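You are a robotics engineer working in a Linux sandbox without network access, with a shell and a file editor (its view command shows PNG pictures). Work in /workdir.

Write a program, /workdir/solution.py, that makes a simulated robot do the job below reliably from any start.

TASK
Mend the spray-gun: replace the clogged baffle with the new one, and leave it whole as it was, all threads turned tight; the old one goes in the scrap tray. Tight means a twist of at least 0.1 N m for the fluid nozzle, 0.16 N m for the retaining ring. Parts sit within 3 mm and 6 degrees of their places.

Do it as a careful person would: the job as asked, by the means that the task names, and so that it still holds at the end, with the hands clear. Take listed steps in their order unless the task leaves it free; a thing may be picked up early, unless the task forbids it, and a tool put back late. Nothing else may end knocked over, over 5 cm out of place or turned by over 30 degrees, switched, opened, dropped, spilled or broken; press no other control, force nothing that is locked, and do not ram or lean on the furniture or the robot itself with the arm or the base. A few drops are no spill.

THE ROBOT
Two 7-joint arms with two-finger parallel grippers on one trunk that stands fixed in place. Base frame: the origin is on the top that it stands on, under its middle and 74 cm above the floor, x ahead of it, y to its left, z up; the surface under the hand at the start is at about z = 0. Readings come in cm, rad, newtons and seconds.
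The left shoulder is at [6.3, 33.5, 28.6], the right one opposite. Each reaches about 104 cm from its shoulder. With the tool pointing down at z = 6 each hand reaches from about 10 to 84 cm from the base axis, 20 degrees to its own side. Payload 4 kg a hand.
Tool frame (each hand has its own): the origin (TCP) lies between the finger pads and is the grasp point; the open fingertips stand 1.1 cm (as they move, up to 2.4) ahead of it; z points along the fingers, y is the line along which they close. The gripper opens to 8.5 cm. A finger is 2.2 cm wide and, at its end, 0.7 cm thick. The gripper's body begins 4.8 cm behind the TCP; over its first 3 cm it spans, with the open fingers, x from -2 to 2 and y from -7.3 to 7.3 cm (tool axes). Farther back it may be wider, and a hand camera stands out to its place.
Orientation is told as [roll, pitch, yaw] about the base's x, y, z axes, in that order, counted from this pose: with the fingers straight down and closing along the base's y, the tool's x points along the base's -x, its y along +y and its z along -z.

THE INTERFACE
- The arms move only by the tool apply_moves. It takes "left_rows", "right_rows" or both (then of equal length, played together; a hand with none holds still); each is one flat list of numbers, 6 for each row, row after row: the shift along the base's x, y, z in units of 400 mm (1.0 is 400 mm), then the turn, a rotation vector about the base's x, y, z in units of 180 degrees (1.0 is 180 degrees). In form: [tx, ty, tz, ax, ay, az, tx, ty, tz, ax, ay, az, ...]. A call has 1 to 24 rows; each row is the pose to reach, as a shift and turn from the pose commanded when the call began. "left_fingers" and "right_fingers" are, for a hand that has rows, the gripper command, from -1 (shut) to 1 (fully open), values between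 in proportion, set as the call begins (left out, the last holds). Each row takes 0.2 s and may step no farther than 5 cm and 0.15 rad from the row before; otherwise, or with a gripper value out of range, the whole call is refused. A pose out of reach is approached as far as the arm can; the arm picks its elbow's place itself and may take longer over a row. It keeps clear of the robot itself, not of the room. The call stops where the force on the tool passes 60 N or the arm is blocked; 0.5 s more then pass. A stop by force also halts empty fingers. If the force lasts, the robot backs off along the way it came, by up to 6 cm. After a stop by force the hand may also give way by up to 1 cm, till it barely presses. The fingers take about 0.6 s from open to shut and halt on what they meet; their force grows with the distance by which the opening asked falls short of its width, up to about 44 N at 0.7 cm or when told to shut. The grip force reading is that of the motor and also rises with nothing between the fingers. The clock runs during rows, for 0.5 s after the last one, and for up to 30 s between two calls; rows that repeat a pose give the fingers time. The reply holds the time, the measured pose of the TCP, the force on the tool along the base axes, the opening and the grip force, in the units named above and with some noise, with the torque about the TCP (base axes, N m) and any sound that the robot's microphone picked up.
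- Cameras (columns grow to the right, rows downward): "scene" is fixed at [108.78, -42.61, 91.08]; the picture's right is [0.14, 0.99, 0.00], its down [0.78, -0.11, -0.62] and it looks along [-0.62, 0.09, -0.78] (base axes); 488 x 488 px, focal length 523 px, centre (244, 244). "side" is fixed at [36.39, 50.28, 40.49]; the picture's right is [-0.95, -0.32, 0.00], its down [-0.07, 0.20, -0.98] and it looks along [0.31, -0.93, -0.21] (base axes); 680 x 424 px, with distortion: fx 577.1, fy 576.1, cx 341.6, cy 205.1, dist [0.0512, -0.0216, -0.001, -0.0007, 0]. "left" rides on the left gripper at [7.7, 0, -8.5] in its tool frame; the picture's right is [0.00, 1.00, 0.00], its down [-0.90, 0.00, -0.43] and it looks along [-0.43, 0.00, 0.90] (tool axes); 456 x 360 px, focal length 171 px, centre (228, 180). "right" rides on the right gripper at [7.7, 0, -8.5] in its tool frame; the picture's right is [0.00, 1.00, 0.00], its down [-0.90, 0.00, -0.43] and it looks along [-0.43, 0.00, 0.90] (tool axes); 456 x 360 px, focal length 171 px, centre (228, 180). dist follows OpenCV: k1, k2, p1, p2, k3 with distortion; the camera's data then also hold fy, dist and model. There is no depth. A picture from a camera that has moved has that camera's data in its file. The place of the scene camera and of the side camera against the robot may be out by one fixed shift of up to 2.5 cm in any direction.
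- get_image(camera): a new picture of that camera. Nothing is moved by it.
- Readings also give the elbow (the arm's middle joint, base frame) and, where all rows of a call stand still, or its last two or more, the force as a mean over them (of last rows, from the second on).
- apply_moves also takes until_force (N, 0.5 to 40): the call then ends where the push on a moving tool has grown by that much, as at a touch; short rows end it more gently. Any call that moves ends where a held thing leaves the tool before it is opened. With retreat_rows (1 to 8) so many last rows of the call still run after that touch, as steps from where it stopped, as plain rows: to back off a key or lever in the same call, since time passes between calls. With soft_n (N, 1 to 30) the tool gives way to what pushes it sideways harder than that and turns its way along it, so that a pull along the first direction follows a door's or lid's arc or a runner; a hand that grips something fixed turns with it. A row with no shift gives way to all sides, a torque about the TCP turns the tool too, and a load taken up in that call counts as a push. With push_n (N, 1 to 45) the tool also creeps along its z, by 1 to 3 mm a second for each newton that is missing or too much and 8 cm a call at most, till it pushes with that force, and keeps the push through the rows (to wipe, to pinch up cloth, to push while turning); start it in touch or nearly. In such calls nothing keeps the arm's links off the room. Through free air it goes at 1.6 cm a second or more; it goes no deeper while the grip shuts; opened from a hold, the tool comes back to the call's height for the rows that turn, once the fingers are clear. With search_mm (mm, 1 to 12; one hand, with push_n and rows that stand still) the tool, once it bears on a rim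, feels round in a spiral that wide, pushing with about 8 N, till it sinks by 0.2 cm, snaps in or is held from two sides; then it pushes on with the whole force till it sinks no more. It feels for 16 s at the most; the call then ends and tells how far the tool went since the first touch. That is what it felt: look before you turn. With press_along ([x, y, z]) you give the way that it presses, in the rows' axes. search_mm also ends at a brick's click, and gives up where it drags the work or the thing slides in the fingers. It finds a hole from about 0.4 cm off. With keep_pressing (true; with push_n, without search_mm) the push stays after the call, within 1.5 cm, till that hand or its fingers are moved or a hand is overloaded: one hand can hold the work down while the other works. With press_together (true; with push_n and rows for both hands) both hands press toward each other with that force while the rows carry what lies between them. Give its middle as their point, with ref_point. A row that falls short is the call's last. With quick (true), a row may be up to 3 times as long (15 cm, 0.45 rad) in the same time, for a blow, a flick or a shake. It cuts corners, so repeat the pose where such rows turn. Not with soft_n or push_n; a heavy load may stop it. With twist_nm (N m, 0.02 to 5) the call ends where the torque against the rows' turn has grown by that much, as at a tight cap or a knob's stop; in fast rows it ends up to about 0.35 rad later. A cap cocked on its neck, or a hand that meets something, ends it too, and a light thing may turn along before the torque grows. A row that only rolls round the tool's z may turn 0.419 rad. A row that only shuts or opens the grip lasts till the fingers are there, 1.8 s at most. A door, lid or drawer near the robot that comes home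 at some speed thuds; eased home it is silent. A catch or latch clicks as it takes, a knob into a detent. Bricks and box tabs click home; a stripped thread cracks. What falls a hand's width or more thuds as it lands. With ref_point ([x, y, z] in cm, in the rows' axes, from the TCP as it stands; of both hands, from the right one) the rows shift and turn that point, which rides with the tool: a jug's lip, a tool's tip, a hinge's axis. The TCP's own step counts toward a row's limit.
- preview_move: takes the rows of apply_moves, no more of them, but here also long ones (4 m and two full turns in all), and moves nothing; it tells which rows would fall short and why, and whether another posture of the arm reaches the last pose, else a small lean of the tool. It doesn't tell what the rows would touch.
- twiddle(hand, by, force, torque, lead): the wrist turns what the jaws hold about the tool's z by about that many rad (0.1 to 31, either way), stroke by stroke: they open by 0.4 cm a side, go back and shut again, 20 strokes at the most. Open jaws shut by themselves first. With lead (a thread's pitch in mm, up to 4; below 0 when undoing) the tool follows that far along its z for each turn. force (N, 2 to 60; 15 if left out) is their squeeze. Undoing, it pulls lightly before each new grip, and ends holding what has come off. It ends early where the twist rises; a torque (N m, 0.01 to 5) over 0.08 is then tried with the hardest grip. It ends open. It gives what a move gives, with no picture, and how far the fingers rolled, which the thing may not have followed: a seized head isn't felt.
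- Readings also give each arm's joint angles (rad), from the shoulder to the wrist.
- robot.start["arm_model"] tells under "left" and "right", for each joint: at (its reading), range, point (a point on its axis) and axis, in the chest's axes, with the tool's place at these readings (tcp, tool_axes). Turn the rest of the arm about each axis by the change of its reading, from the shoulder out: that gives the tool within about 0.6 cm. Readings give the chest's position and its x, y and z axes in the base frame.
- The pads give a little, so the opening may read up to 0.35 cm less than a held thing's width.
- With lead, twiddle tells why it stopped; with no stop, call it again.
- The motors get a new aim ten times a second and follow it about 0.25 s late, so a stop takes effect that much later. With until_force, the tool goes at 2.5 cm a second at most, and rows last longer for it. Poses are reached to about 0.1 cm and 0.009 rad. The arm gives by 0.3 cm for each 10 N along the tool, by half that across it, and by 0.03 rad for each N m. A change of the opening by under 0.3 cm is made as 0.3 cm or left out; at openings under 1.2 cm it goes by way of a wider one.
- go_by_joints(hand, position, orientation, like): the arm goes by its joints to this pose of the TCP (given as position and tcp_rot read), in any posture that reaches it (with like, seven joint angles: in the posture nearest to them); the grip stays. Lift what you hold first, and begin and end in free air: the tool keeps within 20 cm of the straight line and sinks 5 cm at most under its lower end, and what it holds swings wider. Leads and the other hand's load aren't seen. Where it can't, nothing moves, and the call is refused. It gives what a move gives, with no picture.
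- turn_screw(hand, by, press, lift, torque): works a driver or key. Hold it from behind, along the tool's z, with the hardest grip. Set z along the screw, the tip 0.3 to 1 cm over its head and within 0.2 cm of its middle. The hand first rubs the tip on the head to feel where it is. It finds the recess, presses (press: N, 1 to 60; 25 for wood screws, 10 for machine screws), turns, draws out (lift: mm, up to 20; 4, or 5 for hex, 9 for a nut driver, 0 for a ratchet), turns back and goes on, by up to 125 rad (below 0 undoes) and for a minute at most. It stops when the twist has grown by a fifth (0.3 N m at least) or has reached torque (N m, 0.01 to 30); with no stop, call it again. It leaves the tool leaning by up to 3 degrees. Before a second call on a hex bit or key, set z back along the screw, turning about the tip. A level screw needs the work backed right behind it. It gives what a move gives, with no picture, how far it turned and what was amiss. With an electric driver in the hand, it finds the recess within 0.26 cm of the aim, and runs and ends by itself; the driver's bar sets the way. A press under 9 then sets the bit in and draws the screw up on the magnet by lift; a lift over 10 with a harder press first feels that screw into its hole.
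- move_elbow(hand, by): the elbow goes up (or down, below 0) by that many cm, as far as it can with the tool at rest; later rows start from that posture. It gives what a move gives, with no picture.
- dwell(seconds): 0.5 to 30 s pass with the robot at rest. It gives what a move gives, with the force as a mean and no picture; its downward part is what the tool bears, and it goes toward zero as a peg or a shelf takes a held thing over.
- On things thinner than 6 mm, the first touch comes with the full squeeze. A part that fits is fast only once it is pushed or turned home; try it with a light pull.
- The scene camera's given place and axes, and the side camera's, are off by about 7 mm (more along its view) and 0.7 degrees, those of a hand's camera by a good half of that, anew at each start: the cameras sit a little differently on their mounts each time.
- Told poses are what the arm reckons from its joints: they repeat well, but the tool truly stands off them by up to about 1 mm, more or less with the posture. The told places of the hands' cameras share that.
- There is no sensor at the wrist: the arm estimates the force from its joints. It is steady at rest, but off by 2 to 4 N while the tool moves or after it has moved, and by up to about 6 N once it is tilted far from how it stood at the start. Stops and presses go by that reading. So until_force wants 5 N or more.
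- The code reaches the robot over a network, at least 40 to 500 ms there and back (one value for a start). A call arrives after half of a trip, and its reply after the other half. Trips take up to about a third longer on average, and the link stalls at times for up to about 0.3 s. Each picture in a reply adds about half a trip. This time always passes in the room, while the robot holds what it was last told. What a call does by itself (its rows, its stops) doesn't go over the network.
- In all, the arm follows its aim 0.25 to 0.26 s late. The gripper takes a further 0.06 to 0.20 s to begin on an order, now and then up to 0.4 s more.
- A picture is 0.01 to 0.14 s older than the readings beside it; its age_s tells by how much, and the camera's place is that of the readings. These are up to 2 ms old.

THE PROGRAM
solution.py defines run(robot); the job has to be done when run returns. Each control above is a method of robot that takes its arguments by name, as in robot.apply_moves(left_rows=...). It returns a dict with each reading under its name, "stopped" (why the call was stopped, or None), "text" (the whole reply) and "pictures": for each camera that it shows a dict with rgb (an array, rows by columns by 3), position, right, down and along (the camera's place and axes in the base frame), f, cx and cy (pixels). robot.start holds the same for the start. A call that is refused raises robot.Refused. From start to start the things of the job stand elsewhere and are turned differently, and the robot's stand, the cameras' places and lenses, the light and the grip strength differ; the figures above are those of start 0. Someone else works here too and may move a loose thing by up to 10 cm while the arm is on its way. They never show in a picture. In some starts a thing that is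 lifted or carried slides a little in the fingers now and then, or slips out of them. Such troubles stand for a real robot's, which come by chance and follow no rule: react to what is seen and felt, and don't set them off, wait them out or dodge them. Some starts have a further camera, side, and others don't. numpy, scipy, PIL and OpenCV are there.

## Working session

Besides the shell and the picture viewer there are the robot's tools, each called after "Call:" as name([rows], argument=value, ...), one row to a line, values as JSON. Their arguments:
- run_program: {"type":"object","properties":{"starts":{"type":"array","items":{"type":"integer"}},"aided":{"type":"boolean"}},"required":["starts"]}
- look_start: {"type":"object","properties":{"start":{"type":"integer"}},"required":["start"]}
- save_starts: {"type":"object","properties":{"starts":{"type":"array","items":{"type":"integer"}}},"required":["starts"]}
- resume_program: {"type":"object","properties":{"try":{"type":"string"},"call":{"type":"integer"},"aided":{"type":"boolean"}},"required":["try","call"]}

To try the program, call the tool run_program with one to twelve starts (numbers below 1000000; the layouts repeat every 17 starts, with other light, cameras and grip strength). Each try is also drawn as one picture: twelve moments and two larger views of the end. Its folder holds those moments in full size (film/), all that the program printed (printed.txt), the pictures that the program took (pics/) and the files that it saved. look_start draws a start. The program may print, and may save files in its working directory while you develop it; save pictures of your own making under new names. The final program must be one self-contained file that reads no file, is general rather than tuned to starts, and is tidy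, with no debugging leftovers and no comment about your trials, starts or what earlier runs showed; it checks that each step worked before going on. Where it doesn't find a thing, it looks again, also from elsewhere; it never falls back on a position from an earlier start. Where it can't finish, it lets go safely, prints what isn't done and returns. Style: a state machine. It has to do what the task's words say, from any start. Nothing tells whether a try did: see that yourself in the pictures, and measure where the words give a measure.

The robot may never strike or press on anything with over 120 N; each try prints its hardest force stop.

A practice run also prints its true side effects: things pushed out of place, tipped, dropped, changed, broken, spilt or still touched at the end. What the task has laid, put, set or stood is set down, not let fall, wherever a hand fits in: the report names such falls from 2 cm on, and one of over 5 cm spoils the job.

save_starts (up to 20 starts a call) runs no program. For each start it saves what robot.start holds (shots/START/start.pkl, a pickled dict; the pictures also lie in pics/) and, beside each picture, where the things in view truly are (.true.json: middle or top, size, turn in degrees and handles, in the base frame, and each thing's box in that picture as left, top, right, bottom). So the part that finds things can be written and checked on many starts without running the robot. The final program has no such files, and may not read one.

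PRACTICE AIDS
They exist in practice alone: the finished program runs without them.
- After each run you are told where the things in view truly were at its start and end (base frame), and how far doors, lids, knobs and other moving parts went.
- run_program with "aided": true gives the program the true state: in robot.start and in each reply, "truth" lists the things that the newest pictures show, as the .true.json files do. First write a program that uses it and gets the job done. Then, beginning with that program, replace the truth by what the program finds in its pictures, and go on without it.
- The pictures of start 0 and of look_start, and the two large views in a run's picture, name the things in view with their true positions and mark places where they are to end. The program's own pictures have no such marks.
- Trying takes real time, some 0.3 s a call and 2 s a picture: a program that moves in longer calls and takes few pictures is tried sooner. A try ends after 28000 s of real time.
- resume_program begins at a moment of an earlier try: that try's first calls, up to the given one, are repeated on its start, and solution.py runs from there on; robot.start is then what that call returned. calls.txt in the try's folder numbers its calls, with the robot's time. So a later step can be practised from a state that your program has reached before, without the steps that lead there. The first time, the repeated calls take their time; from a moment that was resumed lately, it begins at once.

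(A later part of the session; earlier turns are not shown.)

View /workdir/view/scene0.png

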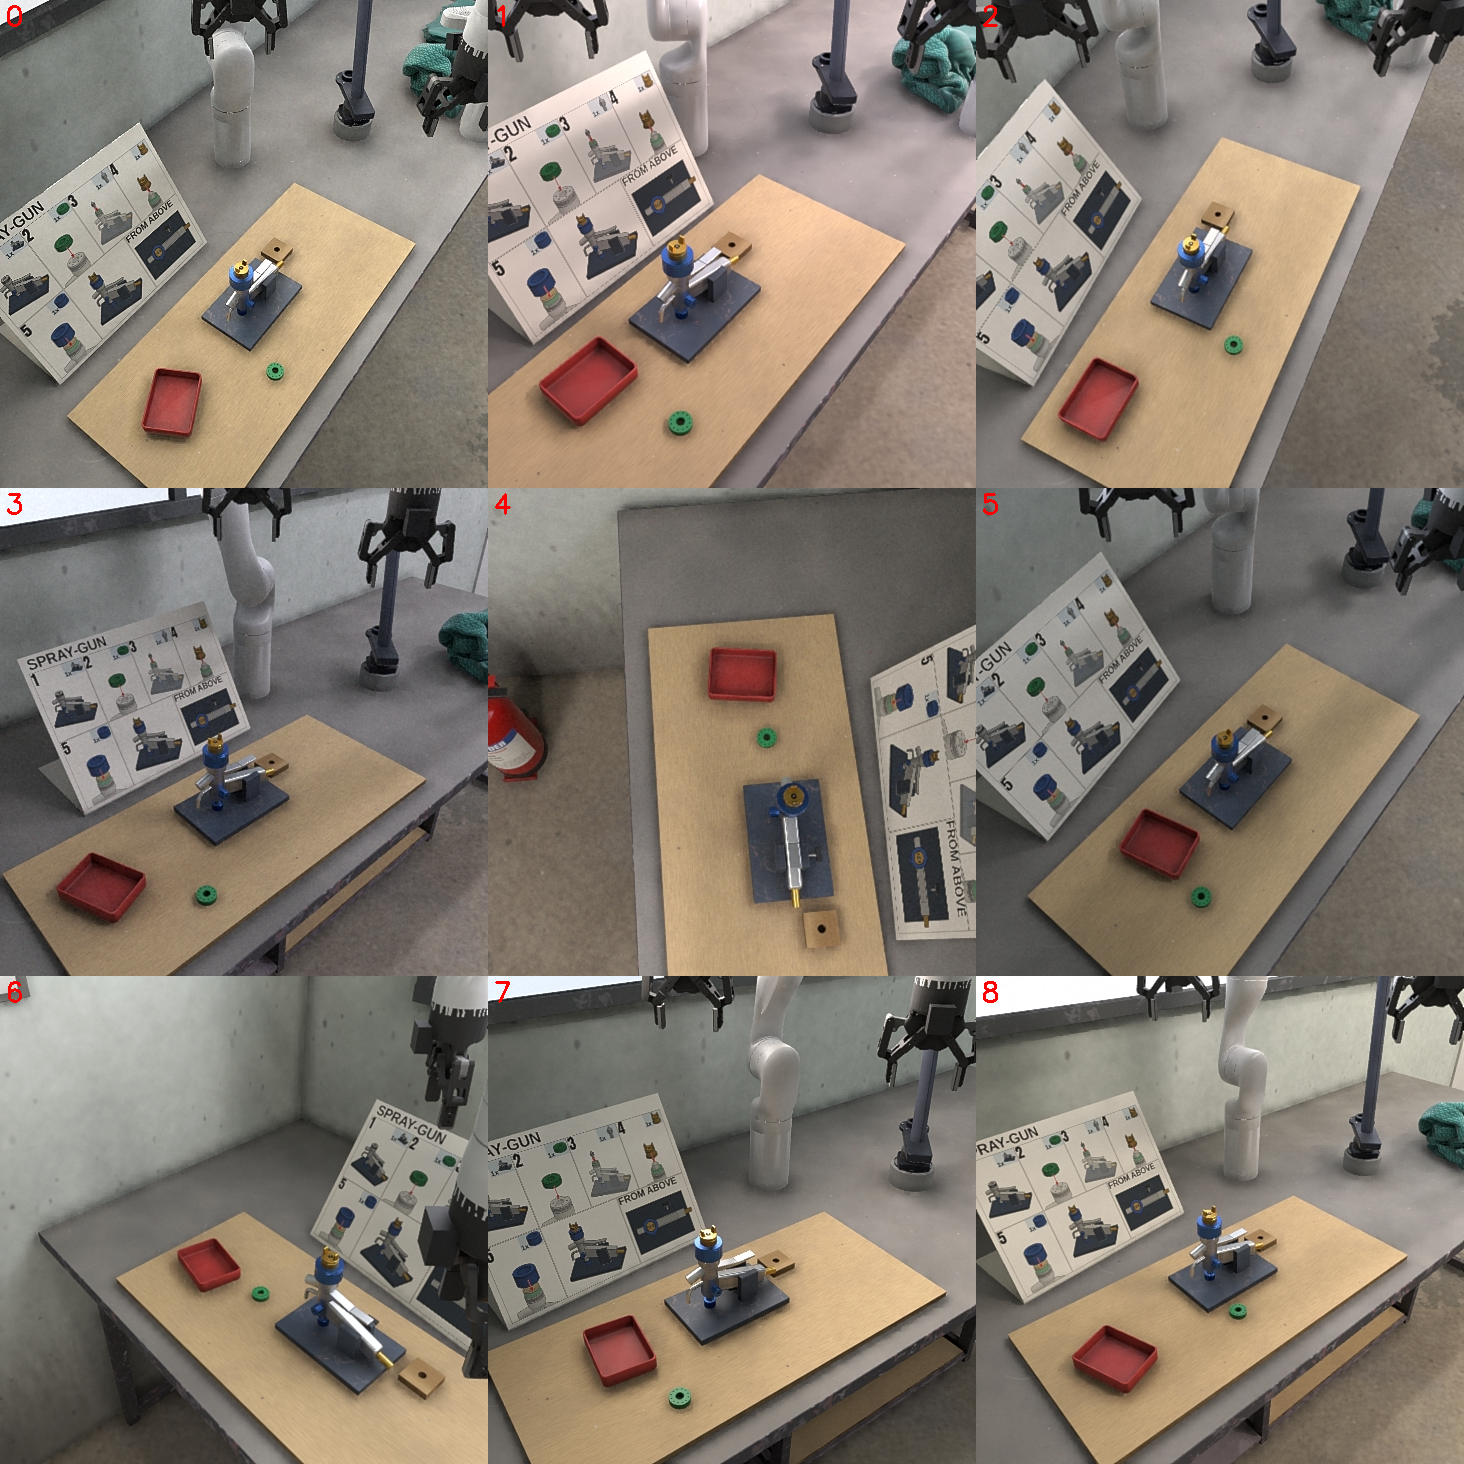

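View /workdir/view/scene1.png

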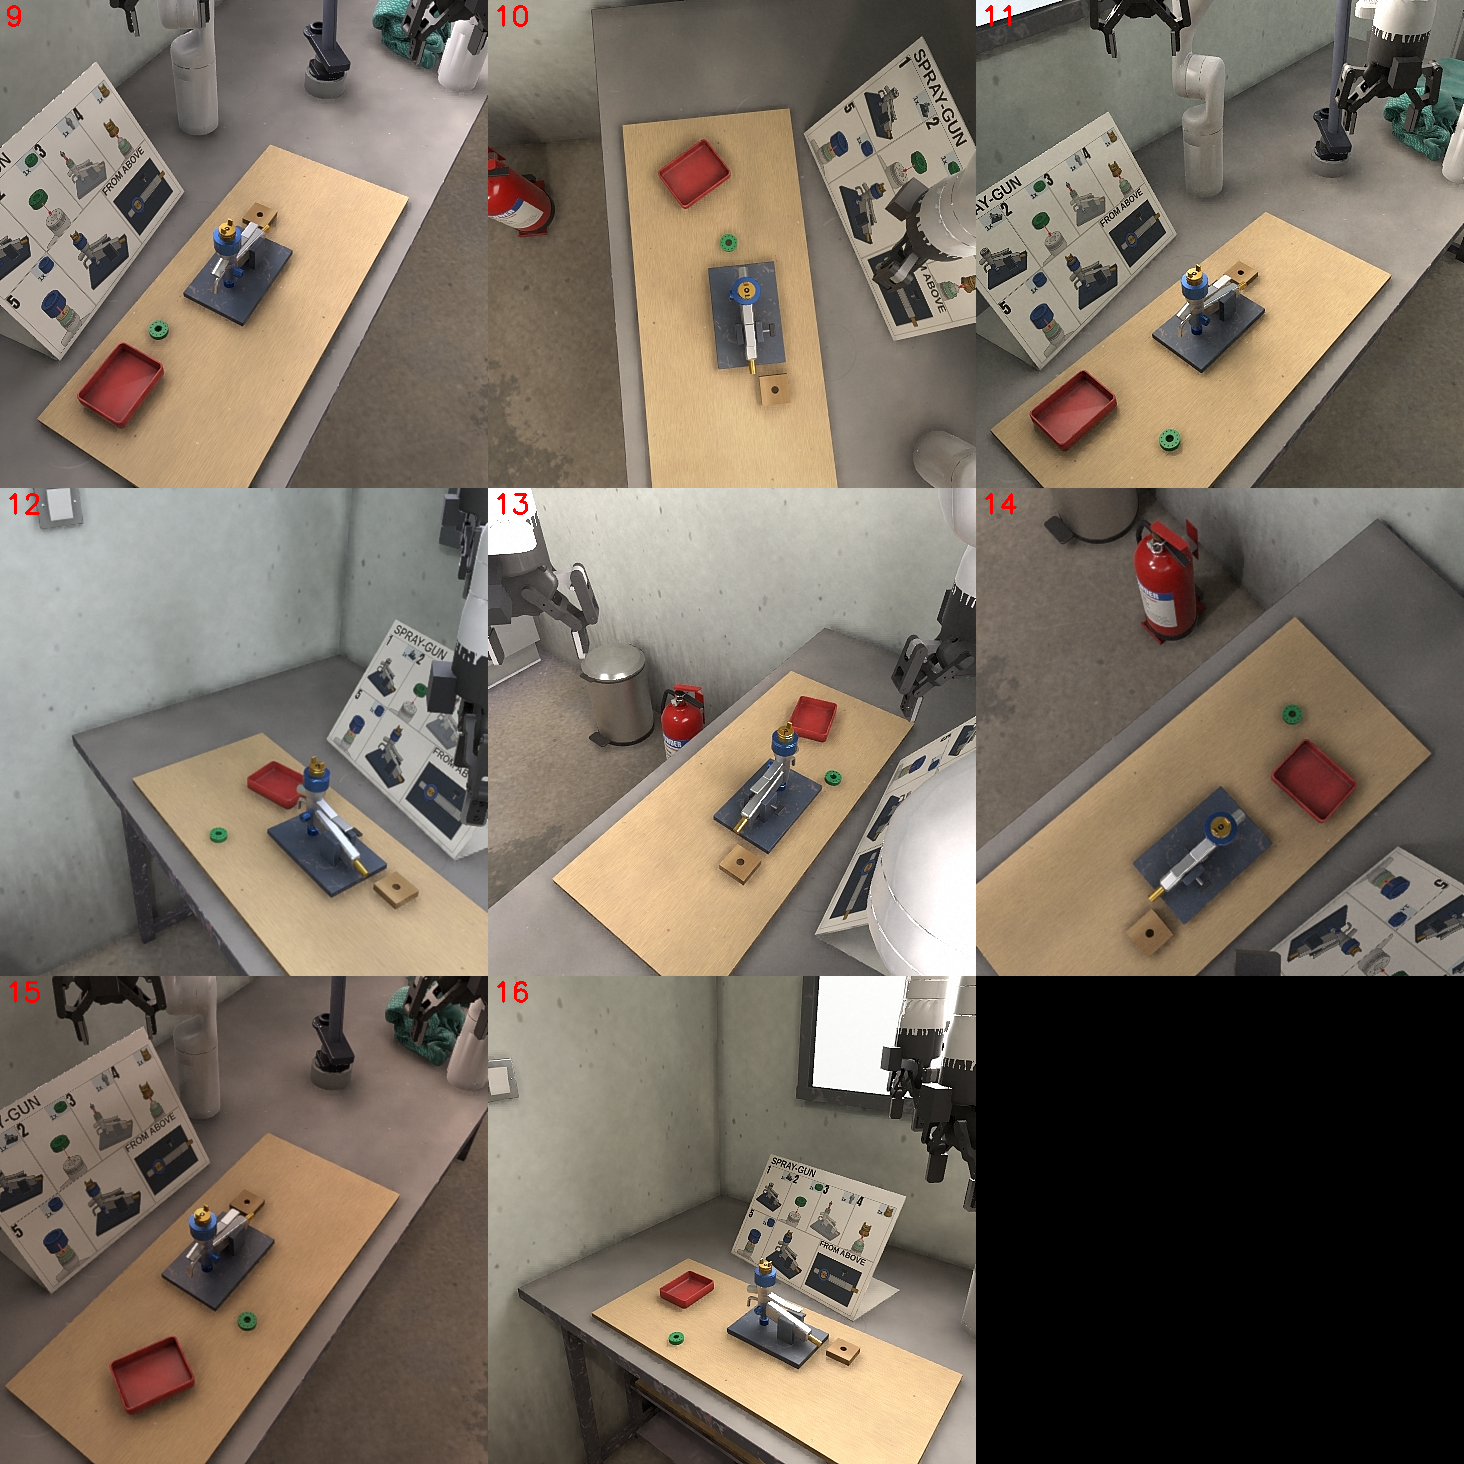

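```bash
cd /workdir; python3 -c "
import json,pickle
for i in range(17):
    s=pickle.load(open(f'shots/{i}/start.pkl','rb'))
    print(i,s['left_position'],s['right_position'],s['chest position'],s['pictures']['scene']['position'],s['pictures']['side']['position'])
    T={}
    for c in s['pictures']:
        for t in json.load(open(f'shots/{i}/pics/000_{c}.true.json'))['things']: T[t['name']]=t
    for t in T.values(): print('   ',{k:v for k,v in t.items() if k!='box'})
"
```

```text
0 [45.95, -0.85, 37.6] [31.09, -33.83, 45.3] [-0.02, 0.0, 28.57] [108.78 -42.61  91.08] [36.39 50.28 40.49]
    {'name': 'new baffle', 'centre': [66.9, -32.8, 1.7], 'size': [3.2, 3.2, 1.0], 'yaw': -32.0, 'tilt': 0, 'foot_top_z': [1.2, 2.2]}
    {'name': 'air cap', 'centre': [54.1, -37.1, 16.8], 'size': [3.2, 3.2, 3.3], 'yaw': 135.0, 'tilt': 0, 'foot_top_z': [15.2, 18.5]}
    {'name': 'retaining ring', 'centre': [54.1, -37.1, 14.7], 'size': [4.4, 4.4, 2.6], 'yaw': 135.0, 'tilt': 0, 'foot_top_z': [13.4, 16.0]}
    {'name': 'gun scrap', 'top': [70.3, -51.6, 1.6], 'size': [10.4, 7.9], 'yaw': 164.0}
1 [45.94, -1.22, 38.41] [36.68, -50.85, 37.55] [0.0, 0.0, 28.6] [112.3  -35.83  73.78] [43.01 41.99 48.56]
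    {'name': 'new baffle', 'centre': [71.4, -38.4, 1.7], 'size': [3.2, 3.2, 1.0], 'yaw': 161.0, 'tilt': 0, 'foot_top_z': [1.2, 2.2]}
    {'name': 'air cap', 'centre': [54.1, -37.1, 16.8], 'size': [3.2, 3.2, 3.3], 'yaw': 135.0, 'tilt': 0, 'foot_top_z': [15.2, 18.5]}
    {'name': 'retaining ring', 'centre': [54.1, -37.1, 14.7], 'size': [4.4, 4.4, 2.6], 'yaw': 135.0, 'tilt': 0, 'foot_top_z': [13.4, 16.0]}
    {'name': 'gun scrap', 'top': [63.8, -50.5, 1.6], 'size': [10.4, 7.9], 'yaw': 133.0}
    {'name': 'leaflet', 'centre': [33.8, -51.0, 13.3], 'size': [42.0, 19.3, 26.5], 'yaw': 134.0, 'tilt': 0, 'foot_top_z': [0.0, 26.5]}
    {'name': 'clamped spray gun', 'centre': [51.2, -34.2, 7.7], 'size': [19.2, 12.0, 13.0], 'yaw': 135.0, 'tilt': 0, 'foot_top_z': [1.2, 14.2]}
    {'name': 'scrap tray', 'centre': [63.8, -50.5, 2.5], 'size': [11.0, 8.5, 2.5], 'yaw': 133.0, 'tilt': 0, 'foot_top_z': [1.2, 3.7]}
    {'name': 'spray gun work board', 'centre': [55.5, -33.6, 1.3], 'size': [72.0, 32.0, 2.6], 'yaw': 135.0, 'tilt': 0, 'foot_top_z': [0.0, 2.6]}
2 [45.92, -0.03, 36.37] [37.14, -50.49, 41.93] [-0.01, 0.01, 28.57] [101.56 -48.55  87.82] [51.77 45.41 44.92]
    {'name': 'new baffle', 'centre': [66.1, -33.9, 1.7], 'size': [3.2, 3.2, 1.0], 'yaw': 16.0, 'tilt': 0, 'foot_top_z': [1.2, 2.2]}
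    {'name': 'air cap', 'centre': [54.1, -37.1, 16.8], 'size': [3.2, 3.2, 3.3], 'yaw': 135.0, 'tilt': 0, 'foot_top_z': [15.2, 18.5]}
    {'name': 'retaining ring', 'centre': [54.1, -37.1, 14.7], 'size': [4.4, 4.4, 2.6], 'yaw': 135.0, 'tilt': 0, 'foot_top_z': [13.4, 16.0]}
    {'name': 'gun scrap', 'top': [67.9, -57.2, 1.6], 'size': [10.4, 7.9], 'yaw': 135.0}
    {'name': 'leaflet', 'centre': [39.3, -61.3, 13.3], 'size': [42.0, 19.3, 26.5], 'yaw': 140.0, 'tilt': 0, 'foot_top_z': [0.0, 26.5]}
    {'name': 'clamped spray gun', 'centre': [51.2, -34.2, 7.7], 'size': [19.2, 12.0, 13.0], 'yaw': 135.0, 'tilt': 0, 'foot_top_z': [1.2, 14.2]}
3 [36.88, -7.36, 39.3] [31.83, -33.11, 45.12] [-0.0, -0.01, 28.57] [126.15 -30.74  68.81] [47.26 45.61 50.62]
    {'name': 'new baffle', 'centre': [72.6, -37.0, 1.7], 'size': [3.2, 3.2, 1.0], 'yaw': -102.0, 'tilt': 0, 'foot_top_z': [1.2, 2.2]}
    {'name': 'air cap', 'centre': [54.1, -37.1, 16.8], 'size': [3.2, 3.2, 3.3], 'yaw': 135.0, 'tilt': 0, 'foot_top_z': [15.2, 18.5]}
    {'name': 'retaining ring', 'centre': [54.1, -37.1, 14.7], 'size': [4.4, 4.4, 2.6], 'yaw': 135.0, 'tilt': 0, 'foot_top_z': [13.4, 16.0]}
    {'name': 'gun scrap', 'top': [72.4, -53.1, 1.6], 'size': [10.4, 7.9], 'yaw': 67.0}
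    {'name': 'leaflet', 'centre': [32.8, -53.9, 13.3], 'size': [42.0, 19.3, 26.5], 'yaw': 136.0, 'tilt': 0, 'foot_top_z': [0.0, 26.5]}
4 [37.62, -2.17, 44.5] [34.21, -52.51, 40.91] [-0.01, 0.02, 28.57] [ 47.55 -17.73 103.64] [23.75 72.72 64.49]
    {'name': 'new baffle', 'centre': [64.4, -45.4, 1.7], 'size': [3.2, 3.2, 1.0], 'yaw': -156.0, 'tilt': 0, 'foot_top_z': [1.2, 2.2]}
    {'name': 'air cap', 'centre': [54.1, -37.1, 16.8], 'size': [3.2, 3.2, 3.3], 'yaw': 135.0, 'tilt': 0, 'foot_top_z': [15.2, 18.5]}
    {'name': 'retaining ring', 'centre': [54.1, -37.1, 14.7], 'size': [4.4, 4.4, 2.6], 'yaw': 135.0, 'tilt': 0, 'foot_top_z': [13.4, 16.0]}
    {'name': 'gun scrap', 'top': [74.1, -51.0, 1.6], 'size': [10.4, 7.9], 'yaw': -143.0}
    {'name': 'leaflet', 'centre': [36.7, -55.7, 13.3], 'size': [42.0, 19.3, 26.5], 'yaw': 132.0, 'tilt': 0, 'foot_top_z': [0.0, 26.5]}
    {'name': 'clamped spray gun', 'centre': [51.2, -34.2, 7.7], 'size': [19.2, 12.0, 13.0], 'yaw': 135.0, 'tilt': 0, 'foot_top_z': [1.2, 14.2]}
5 [45.23, -8.28, 34.06] [39.93, -50.14, 42.79] [0.0, -0.01, 28.59] [106.78 -45.15  86.91] [136.78 -23.97  40.5 ]
    {'name': 'new baffle', 'centre': [76.7, -46.5, 1.7], 'size': [3.2, 3.2, 1.0], 'yaw': -14.0, 'tilt': 0, 'foot_top_z': [1.2, 2.2]}
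    {'name': 'air cap', 'centre': [57.6, -40.6, 16.8], 'size': [3.2, 3.2, 3.3], 'yaw': 135.0, 'tilt': 0, 'foot_top_z': [15.2, 18.5]}
    {'name': 'retaining ring', 'centre': [57.6, -40.6, 14.7], 'size': [4.4, 4.4, 2.6], 'yaw': 135.0, 'tilt': 0, 'foot_top_z': [13.4, 16.0]}
    {'name': 'gun scrap', 'top': [67.2, -52.4, 1.6], 'size': [10.4, 7.9], 'yaw': 58.0}
    {'name': 'leaflet', 'centre': [41.0, -66.8, 13.3], 'size': [42.0, 19.3, 26.5], 'yaw': 144.0, 'tilt': 0, 'foot_top_z': [0.0, 26.5]}
    {'name': 'clamped spray gun', 'centre': [54.7, -37.7, 7.7], 'size': [19.2, 12.0, 13.0], 'yaw': 135.0, 'tilt': 0, 'foot_top_z': [1.2, 14.2]}
6 [45.18, -8.35, 34.1] [39.33, -48.8, 36.57] [0.01, -0.01, 28.58] [61.23 25.83 72.01] [ 48.58 113.9   57.16]
    {'name': 'new baffle', 'centre': [64.9, -44.5, 1.7], 'size': [3.2, 3.2, 1.0], 'yaw': 109.0, 'tilt': 0, 'foot_top_z': [1.2, 2.2]}
    {'name': 'air cap', 'centre': [54.1, -37.1, 16.8], 'size': [3.2, 3.2, 3.3], 'yaw': 135.0, 'tilt': 0, 'foot_top_z': [15.2, 18.5]}
    {'name': 'retaining ring', 'centre': [54.1, -37.1, 14.7], 'size': [4.4, 4.4, 2.6], 'yaw': 135.0, 'tilt': 0, 'foot_top_z': [13.4, 16.0]}
    {'name': 'gun scrap', 'top': [75.0, -51.1, 1.6], 'size': [10.4, 7.9], 'yaw': -57.0}
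    {'name': 'leaflet', 'centre': [34.6, -54.1, 13.3], 'size': [42.0, 19.3, 26.5], 'yaw': 130.0, 'tilt': 0, 'foot_top_z': [0.0, 26.5]}
    {'name': 'clamped spray gun', 'centre': [51.2, -34.2, 7.7], 'size': [19.2, 12.0, 13.0], 'yaw': 135.0, 'tilt': 0, 'foot_top_z': [1.2, 14.2]}
    {'name': 'spray gun work board', 'centre': [55.5, -33.6, 1.3], 'size': [72.0, 32.0, 2.6], 'yaw': 135.0, 'tilt': 0, 'foot_top_z': [0.0, 2.6]}
7 [36.89, -6.98, 37.78] [30.86, -44.76, 42.92] [0.01, 0.0, 28.59] [125.99 -22.57  68.48] [46.54 50.89 49.72]
    {'name': 'new baffle', 'centre': [72.8, -37.6, 1.7], 'size': [3.2, 3.2, 1.0], 'yaw': 1.0, 'tilt': 0, 'foot_top_z': [1.2, 2.2]}
    {'name': 'air cap', 'centre': [54.1, -37.1, 16.8], 'size': [3.2, 3.2, 3.3], 'yaw': 135.0, 'tilt': 0, 'foot_top_z': [15.2, 18.5]}
    {'name': 'retaining ring', 'centre': [54.1, -37.1, 14.7], 'size': [4.4, 4.4, 2.6], 'yaw': 135.0, 'tilt': 0, 'foot_top_z': [13.4, 16.0]}
    {'name': 'gun scrap', 'top': [66.1, -48.9, 1.6], 'size': [10.4, 7.9], 'yaw': -142.0}
    {'name': 'leaflet', 'centre': [41.0, -63.2, 13.3], 'size': [42.0, 19.3, 26.5], 'yaw': 140.0, 'tilt': 0, 'foot_top_z': [0.0, 26.5]}
    {'name': 'clamped spray gun', 'centre': [51.2, -34.2, 7.7], 'size': [19.2, 12.0, 13.0], 'yaw': 135.0, 'tilt': 0, 'foot_top_z': [1.2, 14.2]}
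8 [37.67, -1.7, 44.24] [31.24, -44.5, 45.57] [-0.0, -0.0, 28.58] [126.55 -29.45  65.58] [29.67 45.46 43.68]
    {'name': 'new baffle', 'centre': [61.5, -31.4, 1.7], 'size': [3.2, 3.2, 1.0], 'yaw': 113.0, 'tilt': 0, 'foot_top_z': [1.2, 2.2]}
    {'name': 'air cap', 'centre': [54.1, -37.1, 16.8], 'size': [3.2, 3.2, 3.3], 'yaw': 135.0, 'tilt': 0, 'foot_top_z': [15.2, 18.5]}
    {'name': 'retaining ring', 'centre': [54.1, -37.1, 14.7], 'size': [4.4, 4.4, 2.6], 'yaw': 135.0, 'tilt': 0, 'foot_top_z': [13.4, 16.0]}
    {'name': 'gun scrap', 'top': [74.4, -50.3, 1.6], 'size': [10.4, 7.9], 'yaw': -115.0}
    {'name': 'leaflet', 'centre': [38.5, -65.9, 13.3], 'size': [42.0, 19.3, 26.5], 'yaw': 143.0, 'tilt': 0, 'foot_top_z': [0.0, 26.5]}
9 [45.92, -2.34, 37.49] [36.26, -40.48, 41.87] [0.0, -0.0, 28.6] [106.16 -47.19  81.83] [ 10.46 108.95  52.12]
    {'name': 'new baffle', 'centre': [59.5, -50.4, 1.7], 'size': [3.2, 3.2, 1.0], 'yaw': 98.0, 'tilt': 0, 'foot_top_z': [1.2, 2.2]}
    {'name': 'air cap', 'centre': [54.1, -37.1, 16.8], 'size': [3.2, 3.2, 3.3], 'yaw': 135.0, 'tilt': 0, 'foot_top_z': [15.2, 18.5]}
    {'name': 'retaining ring', 'centre': [54.1, -37.1, 14.7], 'size': [4.4, 4.4, 2.6], 'yaw': 135.0, 'tilt': 0, 'foot_top_z': [13.4, 16.0]}
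    {'name': 'gun scrap', 'top': [67.9, -57.3, 1.6], 'size': [10.4, 7.9], 'yaw': 135.0}
    {'name': 'leaflet', 'centre': [38.0, -61.0, 13.3], 'size': [42.0, 19.3, 26.5], 'yaw': 141.0, 'tilt': 0, 'foot_top_z': [0.0, 26.5]}
    {'name': 'clamped spray gun', 'centre': [51.2, -34.2, 7.7], 'size': [19.2, 12.0, 13.0], 'yaw': 135.0, 'tilt': 0, 'foot_top_z': [1.2, 14.2]}
10 [45.98, -0.02, 41.08] [39.01, -49.11, 36.83] [-0.01, -0.01, 28.56] [ 50.96 -26.57 102.03] [127.26 -17.41  48.63]
    {'name': 'new baffle', 'centre': [58.8, -39.2, 1.7], 'size': [3.2, 3.2, 1.0], 'yaw': 67.0, 'tilt': 0, 'foot_top_z': [1.2, 2.2]}
    {'name': 'air cap', 'centre': [50.6, -33.6, 16.8], 'size': [3.2, 3.2, 3.3], 'yaw': 135.0, 'tilt': 0, 'foot_top_z': [15.2, 18.5]}
    {'name': 'retaining ring', 'centre': [50.6, -33.6, 14.7], 'size': [4.4, 4.4, 2.6], 'yaw': 135.0, 'tilt': 0, 'foot_top_z': [13.4, 16.0]}
    {'name': 'gun scrap', 'top': [71.6, -45.2, 1.6], 'size': [10.4, 7.9], 'yaw': -104.0}
    {'name': 'leaflet', 'centre': [38.0, -62.9, 13.3], 'size': [42.0, 19.3, 26.5], 'yaw': 151.0, 'tilt': 0, 'foot_top_z': [0.0, 26.5]}
    {'name': 'clamped spray gun', 'centre': [47.7, -30.7, 7.7], 'size': [19.2, 12.0, 13.0], 'yaw': 135.0, 'tilt': 0, 'foot_top_z': [1.2, 14.2]}
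    {'name': 'spray gun work board', 'centre': [52.0, -30.0, 1.3], 'size': [72.0, 32.0, 2.6], 'yaw': 135.0, 'tilt': 0, 'foot_top_z': [0.0, 2.6]}
11 [45.29, -7.87, 38.15] [33.18, -43.0, 46.18] [-0.0, 0.02, 28.58] [116.17 -39.95  78.74] [29.21 35.07 49.64]
    {'name': 'new baffle', 'centre': [74.0, -42.3, 1.7], 'size': [3.2, 3.2, 1.0], 'yaw': -40.0, 'tilt': 0, 'foot_top_z': [1.2, 2.2]}
    {'name': 'air cap', 'centre': [54.1, -37.1, 16.8], 'size': [3.2, 3.2, 3.3], 'yaw': 135.0, 'tilt': 0, 'foot_top_z': [15.2, 18.5]}
    {'name': 'retaining ring', 'centre': [54.1, -37.1, 14.7], 'size': [4.4, 4.4, 2.6], 'yaw': 135.0, 'tilt': 0, 'foot_top_z': [13.4, 16.0]}
    {'name': 'gun scrap', 'top': [67.9, -57.2, 1.6], 'size': [10.4, 7.9], 'yaw': 135.0}
    {'name': 'leaflet', 'centre': [35.8, -60.2, 13.3], 'size': [42.0, 19.3, 26.5], 'yaw': 145.0, 'tilt': 0, 'foot_top_z': [0.0, 26.5]}
    {'name': 'clamped spray gun', 'centre': [51.2, -34.2, 7.7], 'size': [19.2, 12.0, 13.0], 'yaw': 135.0, 'tilt': 0, 'foot_top_z': [1.2, 14.2]}
12 [36.98, -6.83, 38.73] [34.53, -50.03, 45.08] [0.0, -0.01, 28.55] [48.34 40.84 74.63] [ 45.94 124.97  73.4 ]
    {'name': 'new baffle', 'centre': [70.5, -34.3, 1.7], 'size': [3.2, 3.2, 1.0], 'yaw': 120.0, 'tilt': 0, 'foot_top_z': [1.2, 2.2]}
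    {'name': 'air cap', 'centre': [54.1, -37.1, 16.8], 'size': [3.2, 3.2, 3.3], 'yaw': 135.0, 'tilt': 0, 'foot_top_z': [15.2, 18.5]}
    {'name': 'retaining ring', 'centre': [54.1, -37.1, 14.7], 'size': [4.4, 4.4, 2.6], 'yaw': 135.0, 'tilt': 0, 'foot_top_z': [13.4, 16.0]}
    {'name': 'gun scrap', 'top': [62.0, -50.3, 1.6], 'size': [10.4, 7.9], 'yaw': 150.0}
    {'name': 'leaflet', 'centre': [34.7, -60.7, 13.3], 'size': [42.0, 19.3, 26.5], 'yaw': 127.0, 'tilt': 0, 'foot_top_z': [0.0, 26.5]}
13 [45.72, -5.02, 41.63] [36.13, -51.13, 36.18] [0.0, -0.0, 28.57] [ -2.97 -22.39  71.87] [129.65 -24.22  46.09]
    {'name': 'new baffle', 'centre': [56.1, -48.0, 1.7], 'size': [3.2, 3.2, 1.0], 'yaw': -136.0, 'tilt': 0, 'foot_top_z': [1.2, 2.2]}
    {'name': 'air cap', 'centre': [54.1, -37.1, 16.8], 'size': [3.2, 3.2, 3.3], 'yaw': 135.0, 'tilt': 0, 'foot_top_z': [15.2, 18.5]}
    {'name': 'retaining ring', 'centre': [54.1, -37.1, 14.7], 'size': [4.4, 4.4, 2.6], 'yaw': 135.0, 'tilt': 0, 'foot_top_z': [13.4, 16.0]}
    {'name': 'gun scrap', 'top': [72.7, -48.1, 1.6], 'size': [10.4, 7.9], 'yaw': 151.0}
    {'name': 'leaflet', 'centre': [37.5, -57.7, 13.3], 'size': [42.0, 19.3, 26.5], 'yaw': 141.0, 'tilt': 0, 'foot_top_z': [0.0, 26.5]}
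    {'name': 'clamped spray gun', 'centre': [51.2, -34.2, 7.7], 'size': [19.2, 12.0, 13.0], 'yaw': 135.0, 'tilt': 0, 'foot_top_z': [1.2, 14.2]}
    {'name': 'spray gun work board', 'centre': [55.5, -33.6, 1.3], 'size': [72.0, 32.0, 2.6], 'yaw': 135.0, 'tilt': 0, 'foot_top_z': [0.0, 2.6]}
14 [45.87, -2.82, 41.56] [39.4, -43.74, 41.93] [-0.0, 0.01, 28.59] [ 48.   -42.55 102.2 ] [38.76 44.97 35.69]
    {'name': 'new baffle', 'centre': [78.2, -51.2, 1.7], 'size': [3.2, 3.2, 1.0], 'yaw': 108.0, 'tilt': 0, 'foot_top_z': [1.2, 2.2]}
    {'name': 'air cap', 'centre': [57.6, -40.6, 16.8], 'size': [3.2, 3.2, 3.3], 'yaw': 135.0, 'tilt': 0, 'foot_top_z': [15.2, 18.5]}
    {'name': 'fluid nozzle', 'centre': [57.6, -40.6, 15.4], 'size': [1.7, 1.9, 4.2], 'yaw': 135.0, 'tilt': 0, 'foot_top_z': [13.3, 17.5]}
    {'name': 'retaining ring', 'centre': [57.6, -40.6, 14.7], 'size': [4.4, 4.4, 2.6], 'yaw': 135.0, 'tilt': 0, 'foot_top_z': [13.4, 16.0]}
    {'name': 'gun scrap', 'top': [67.3, -54.7, 1.6], 'size': [10.4, 7.9], 'yaw': -130.0}
    {'name': 'leaflet', 'centre': [37.2, -58.7, 13.3], 'size': [42.0, 19.3, 26.5], 'yaw': 131.0, 'tilt': 0, 'foot_top_z': [0.0, 26.5]}
    {'name': 'clamped spray gun', 'centre': [54.7, -37.7, 7.7], 'size': [19.2, 12.0, 13.0], 'yaw': 135.0, 'tilt': 0, 'foot_top_z': [1.2, 14.2]}
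15 [45.97, -0.06, 40.02] [36.58, -46.04, 38.95] [0.01, 0.0, 28.59] [110.41 -39.37  81.18] [30.23 40.37 46.89]
    {'name': 'new baffle', 'centre': [64.9, -31.8, 1.7], 'size': [3.2, 3.2, 1.0], 'yaw': 54.0, 'tilt': 0, 'foot_top_z': [1.2, 2.2]}
    {'name': 'air cap', 'centre': [54.1, -37.1, 16.8], 'size': [3.2, 3.2, 3.3], 'yaw': 135.0, 'tilt': 0, 'foot_top_z': [15.2, 18.5]}
    {'name': 'retaining ring', 'centre': [54.1, -37.1, 14.7], 'size': [4.4, 4.4, 2.6], 'yaw': 135.0, 'tilt': 0, 'foot_top_z': [13.4, 16.0]}
    {'name': 'gun scrap', 'top': [72.1, -47.7, 1.6], 'size': [10.4, 7.9], 'yaw': -73.0}
    {'name': 'leaflet', 'centre': [32.3, -55.2, 13.3], 'size': [42.0, 19.3, 26.5], 'yaw': 132.0, 'tilt': 0, 'foot_top_z': [0.0, 26.5]}
    {'name': 'clamped spray gun', 'centre': [51.2, -34.2, 7.7], 'size': [19.2, 12.0, 13.0], 'yaw': 135.0, 'tilt': 0, 'foot_top_z': [1.2, 14.2]}
    {'name': 'spray gun work board', 'centre': [55.5, -33.6, 1.3], 'size': [72.0, 32.0, 2.6], 'yaw': 135.0, 'tilt': 0, 'foot_top_z': [0.0, 2.6]}
16 [37.21, -5.56, 45.6] [29.91, -34.87, 46.91] [-0.02, -0.01, 28.58] [67.79 46.29 65.85] [24.35 86.55 42.66]
    {'name': 'new baffle', 'centre': [72.9, -35.7, 1.7], 'size': [3.2, 3.2, 1.0], 'yaw': 64.0, 'tilt': 0, 'foot_top_z': [1.2, 2.2]}
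    {'name': 'air cap', 'centre': [54.1, -37.1, 16.8], 'size': [3.2, 3.2, 3.3], 'yaw': 135.0, 'tilt': 0, 'foot_top_z': [15.2, 18.5]}
    {'name': 'retaining ring', 'centre': [54.1, -37.1, 14.7], 'size': [4.4, 4.4, 2.6], 'yaw': 135.0, 'tilt': 0, 'foot_top_z': [13.4, 16.0]}
    {'name': 'gun scrap', 'top': [70.2, -52.9, 1.6], 'size': [10.4, 7.9], 'yaw': 46.0}
```

```bash
cd /workdir; cat > dev/z.py <<'E'
import cv2,sys,numpy as np
# z.py out file x0 y0 x1 y1 scale [file ...]
a=sys.argv[2:];ims=[]
while a:
    f,x0,y0,x1,y1,s=a[:6];a=a[6:]
    im=cv2.imread(f)[int(y0):int(y1),int(x0):int(x1)]
    ims.append(cv2.resize(im,None,fx=float(s),fy=float(s),interpolation=cv2.INTER_CUBIC))
h=max(i.shape[0] for i in ims)
cv2.imwrite(sys.argv[1],np.hstack([np.pad(i,((0,h-i.shape[0]),(0,4),(0,0))) for i in ims]))
E
python3 dev/z.py view/a.png shots/1/pics/000_scene.png 0 50 300 370 4
```

```text
(no output)
```

View /workdir/view/a.png

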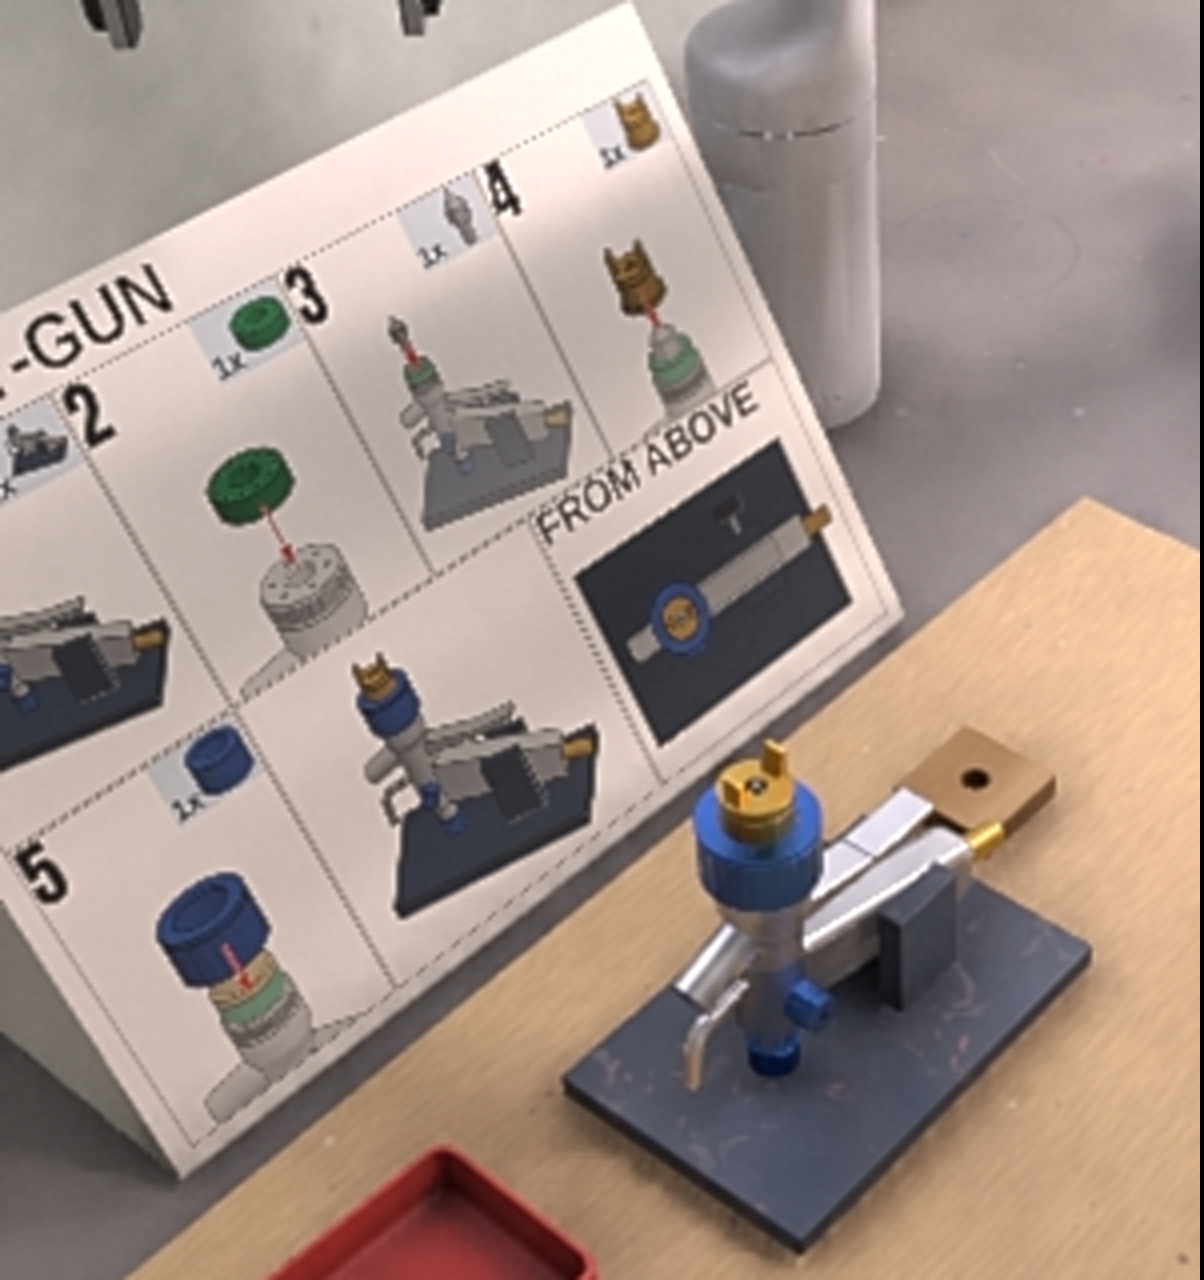

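View /workdir/view/right0.png

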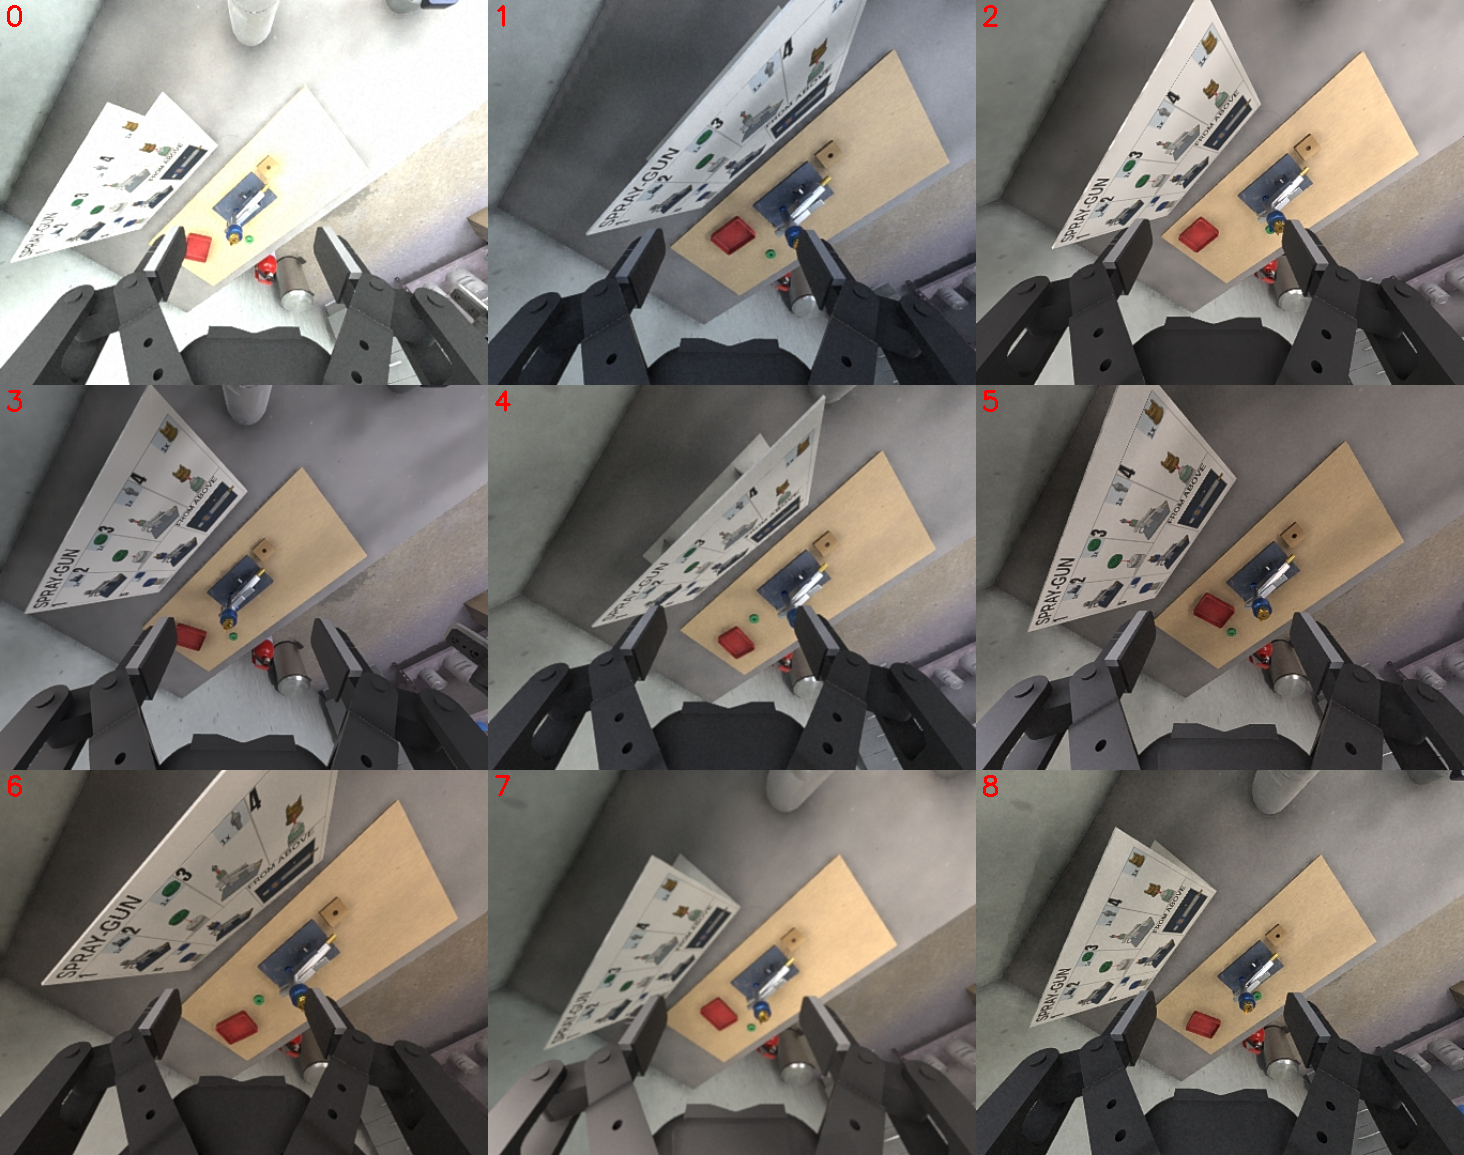

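```bash
cd /workdir; cat > dev/lib.py <<'E'
import numpy as np, cv2, pickle, time
from scipy.spatial.transform import Rotation as Rot
R0=np.diag([-1.,1,-1])
def Rz(a): return Rot.from_euler('z',a).as_matrix()
D=np.pi/180
class H:
    def __init__(s,robot,hand='right'):
        s.robot=robot; s.hand=hand; s.r=robot.start; s.shots=[]; s.truth={}; s.take(robot.start,'start')
    def take(s,r,tag='',full=False):
        s.r=r
        for t in r.get('truth',[]) or []:
            s.truth[t['name']]=t
        h=s.hand
        if h+'_position' in r:
            s.p=np.array(r[h+'_position']); s.e=np.array(r[h+'_tcp_rot']); s.R=Rot.from_euler('xyz',s.e).as_matrix()
            s.q=r[h+'_joint angles']; s.gap=r[h+'_finger_gap']
            extra=[l for l in r['text'].split('\n') if not l.startswith(('left_','right_','chest','time_s','truth'))]
            print(f"[{tag}] t={r['time_s']} p={r[h+'_position']} e={r[h+'_tcp_rot']} F={r[h+'_contact_force']} M={r[h+'_moment']} gap={s.gap} gf={r[h+'_grip_force']} q7={s.q[6]} stop={r['stopped']} pics={list(r.get('pictures',{}) or {})} {extra}")
        if full: print(r['text']); print(list(r.keys()))
        return r
    def rel(s,d=(0,0,0),rv=(0,0,0),fingers=None,step=4.,astep=0.14,hold=0,tag='',**kw):
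        d=np.array(d,float); rv=np.array(rv,float)
        n=max(1,int(np.ceil(max(np.linalg.norm(d)/step,np.linalg.norm(rv)/astep))))
        k=0
        while k<n:
            m=min(n-k,24-hold)
            rows=[np.r_[d*i/n/40,rv*i/n/np.pi] for i in range(1,m+1)]
            k+=m
            if k==n: rows+=[rows[-1]]*hold
            a={s.hand+'_rows':[float(x) for x in np.ravel(rows)]}
            if fingers is not None: a[s.hand+'_fingers']=float(fingers)
            r=s.take(s.robot.apply_moves(**a,**kw),tag)
            if r['stopped']: break
        return r
    def go(s,p,dyaw=0,**kw):
        # level the tool and turn by dyaw
        lev=Rot.from_matrix(Rz(s.e[2])@s.R.T).as_rotvec()
        if abs(dyaw)>0.3: lev=lev*0
        return s.rel(np.array(p)-s.p,lev+[0,0,dyaw],**kw)
    def goy(s,p,yaw,**kw):
        d=(yaw-s.e[2]+np.pi)%(2*np.pi)-np.pi
        if s.q[6]+d>2.9: d-=2*np.pi
        elif s.q[6]+d<-2.9: d+=2*np.pi
        return s.go(p,d,**kw)
    def goR(s,p,R,**kw):
        return s.rel(np.array(p)-s.p,Rot.from_matrix(R@s.R.T).as_rotvec(),**kw)
    def grip(s,gap,**kw):
        return s.rel(fingers=np.clip(gap/8.5*2-1,-1,1),tag=f'grip {gap}',**kw)
    def pic(s,cam=None,tag=''):
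        cam=cam or s.hand
        r=s.robot.get_image(camera=cam)
        for t in r.get('truth',[]) or []: s.truth[t['name']]=t
        s.shots.append(dict(tag=tag,cam=cam,pic=r['pictures'][cam],p=s.p,e=s.e,gap=s.gap,truth=r.get('truth'),keys=list(r.keys())))
        return r
    def tr(s,*names):
        for n in names or s.truth:
            if n in s.truth: print('   T',{k:v for k,v in s.truth[n].items() if k!='box'})
    def save(s,name='shots.pkl'):
        pickle.dump(s.shots,open(name,'wb'))
E
cat > dev/e1.py <<'E'
def run(robot):
    h=H(robot); h.tr()
    g=np.array(h.truth['retaining ring']['centre']); g[2]=0
    h.goy(g+[0,0,32],45*D,tag='above')
    print(h.r['text'], h.r.keys())
    r=h.pic(); print(r['text'],r.keys())
    for y in (45,135,225,315):
        h.goy(g+[0,0,23],y*D); h.goy(g+[0,0,23],y*D); print(h.q); h.pic()
    h.goy(g+[0,0,23],225*D)
    h.goy(g+[0,0,15.5],225*D,fingers=0.5);h.goy(g+[0,0,15.5],225*D);h.pic();h.pic('side')
    h.take(robot.twiddle(hand='right',by=-6.28,lead=-1.5,force=25),'twiddle',True)
    h.pic();h.pic('side');h.tr()
    h.save()
E
cat dev/lib.py dev/e1.py > solution.py
```

```text
(no output)
```

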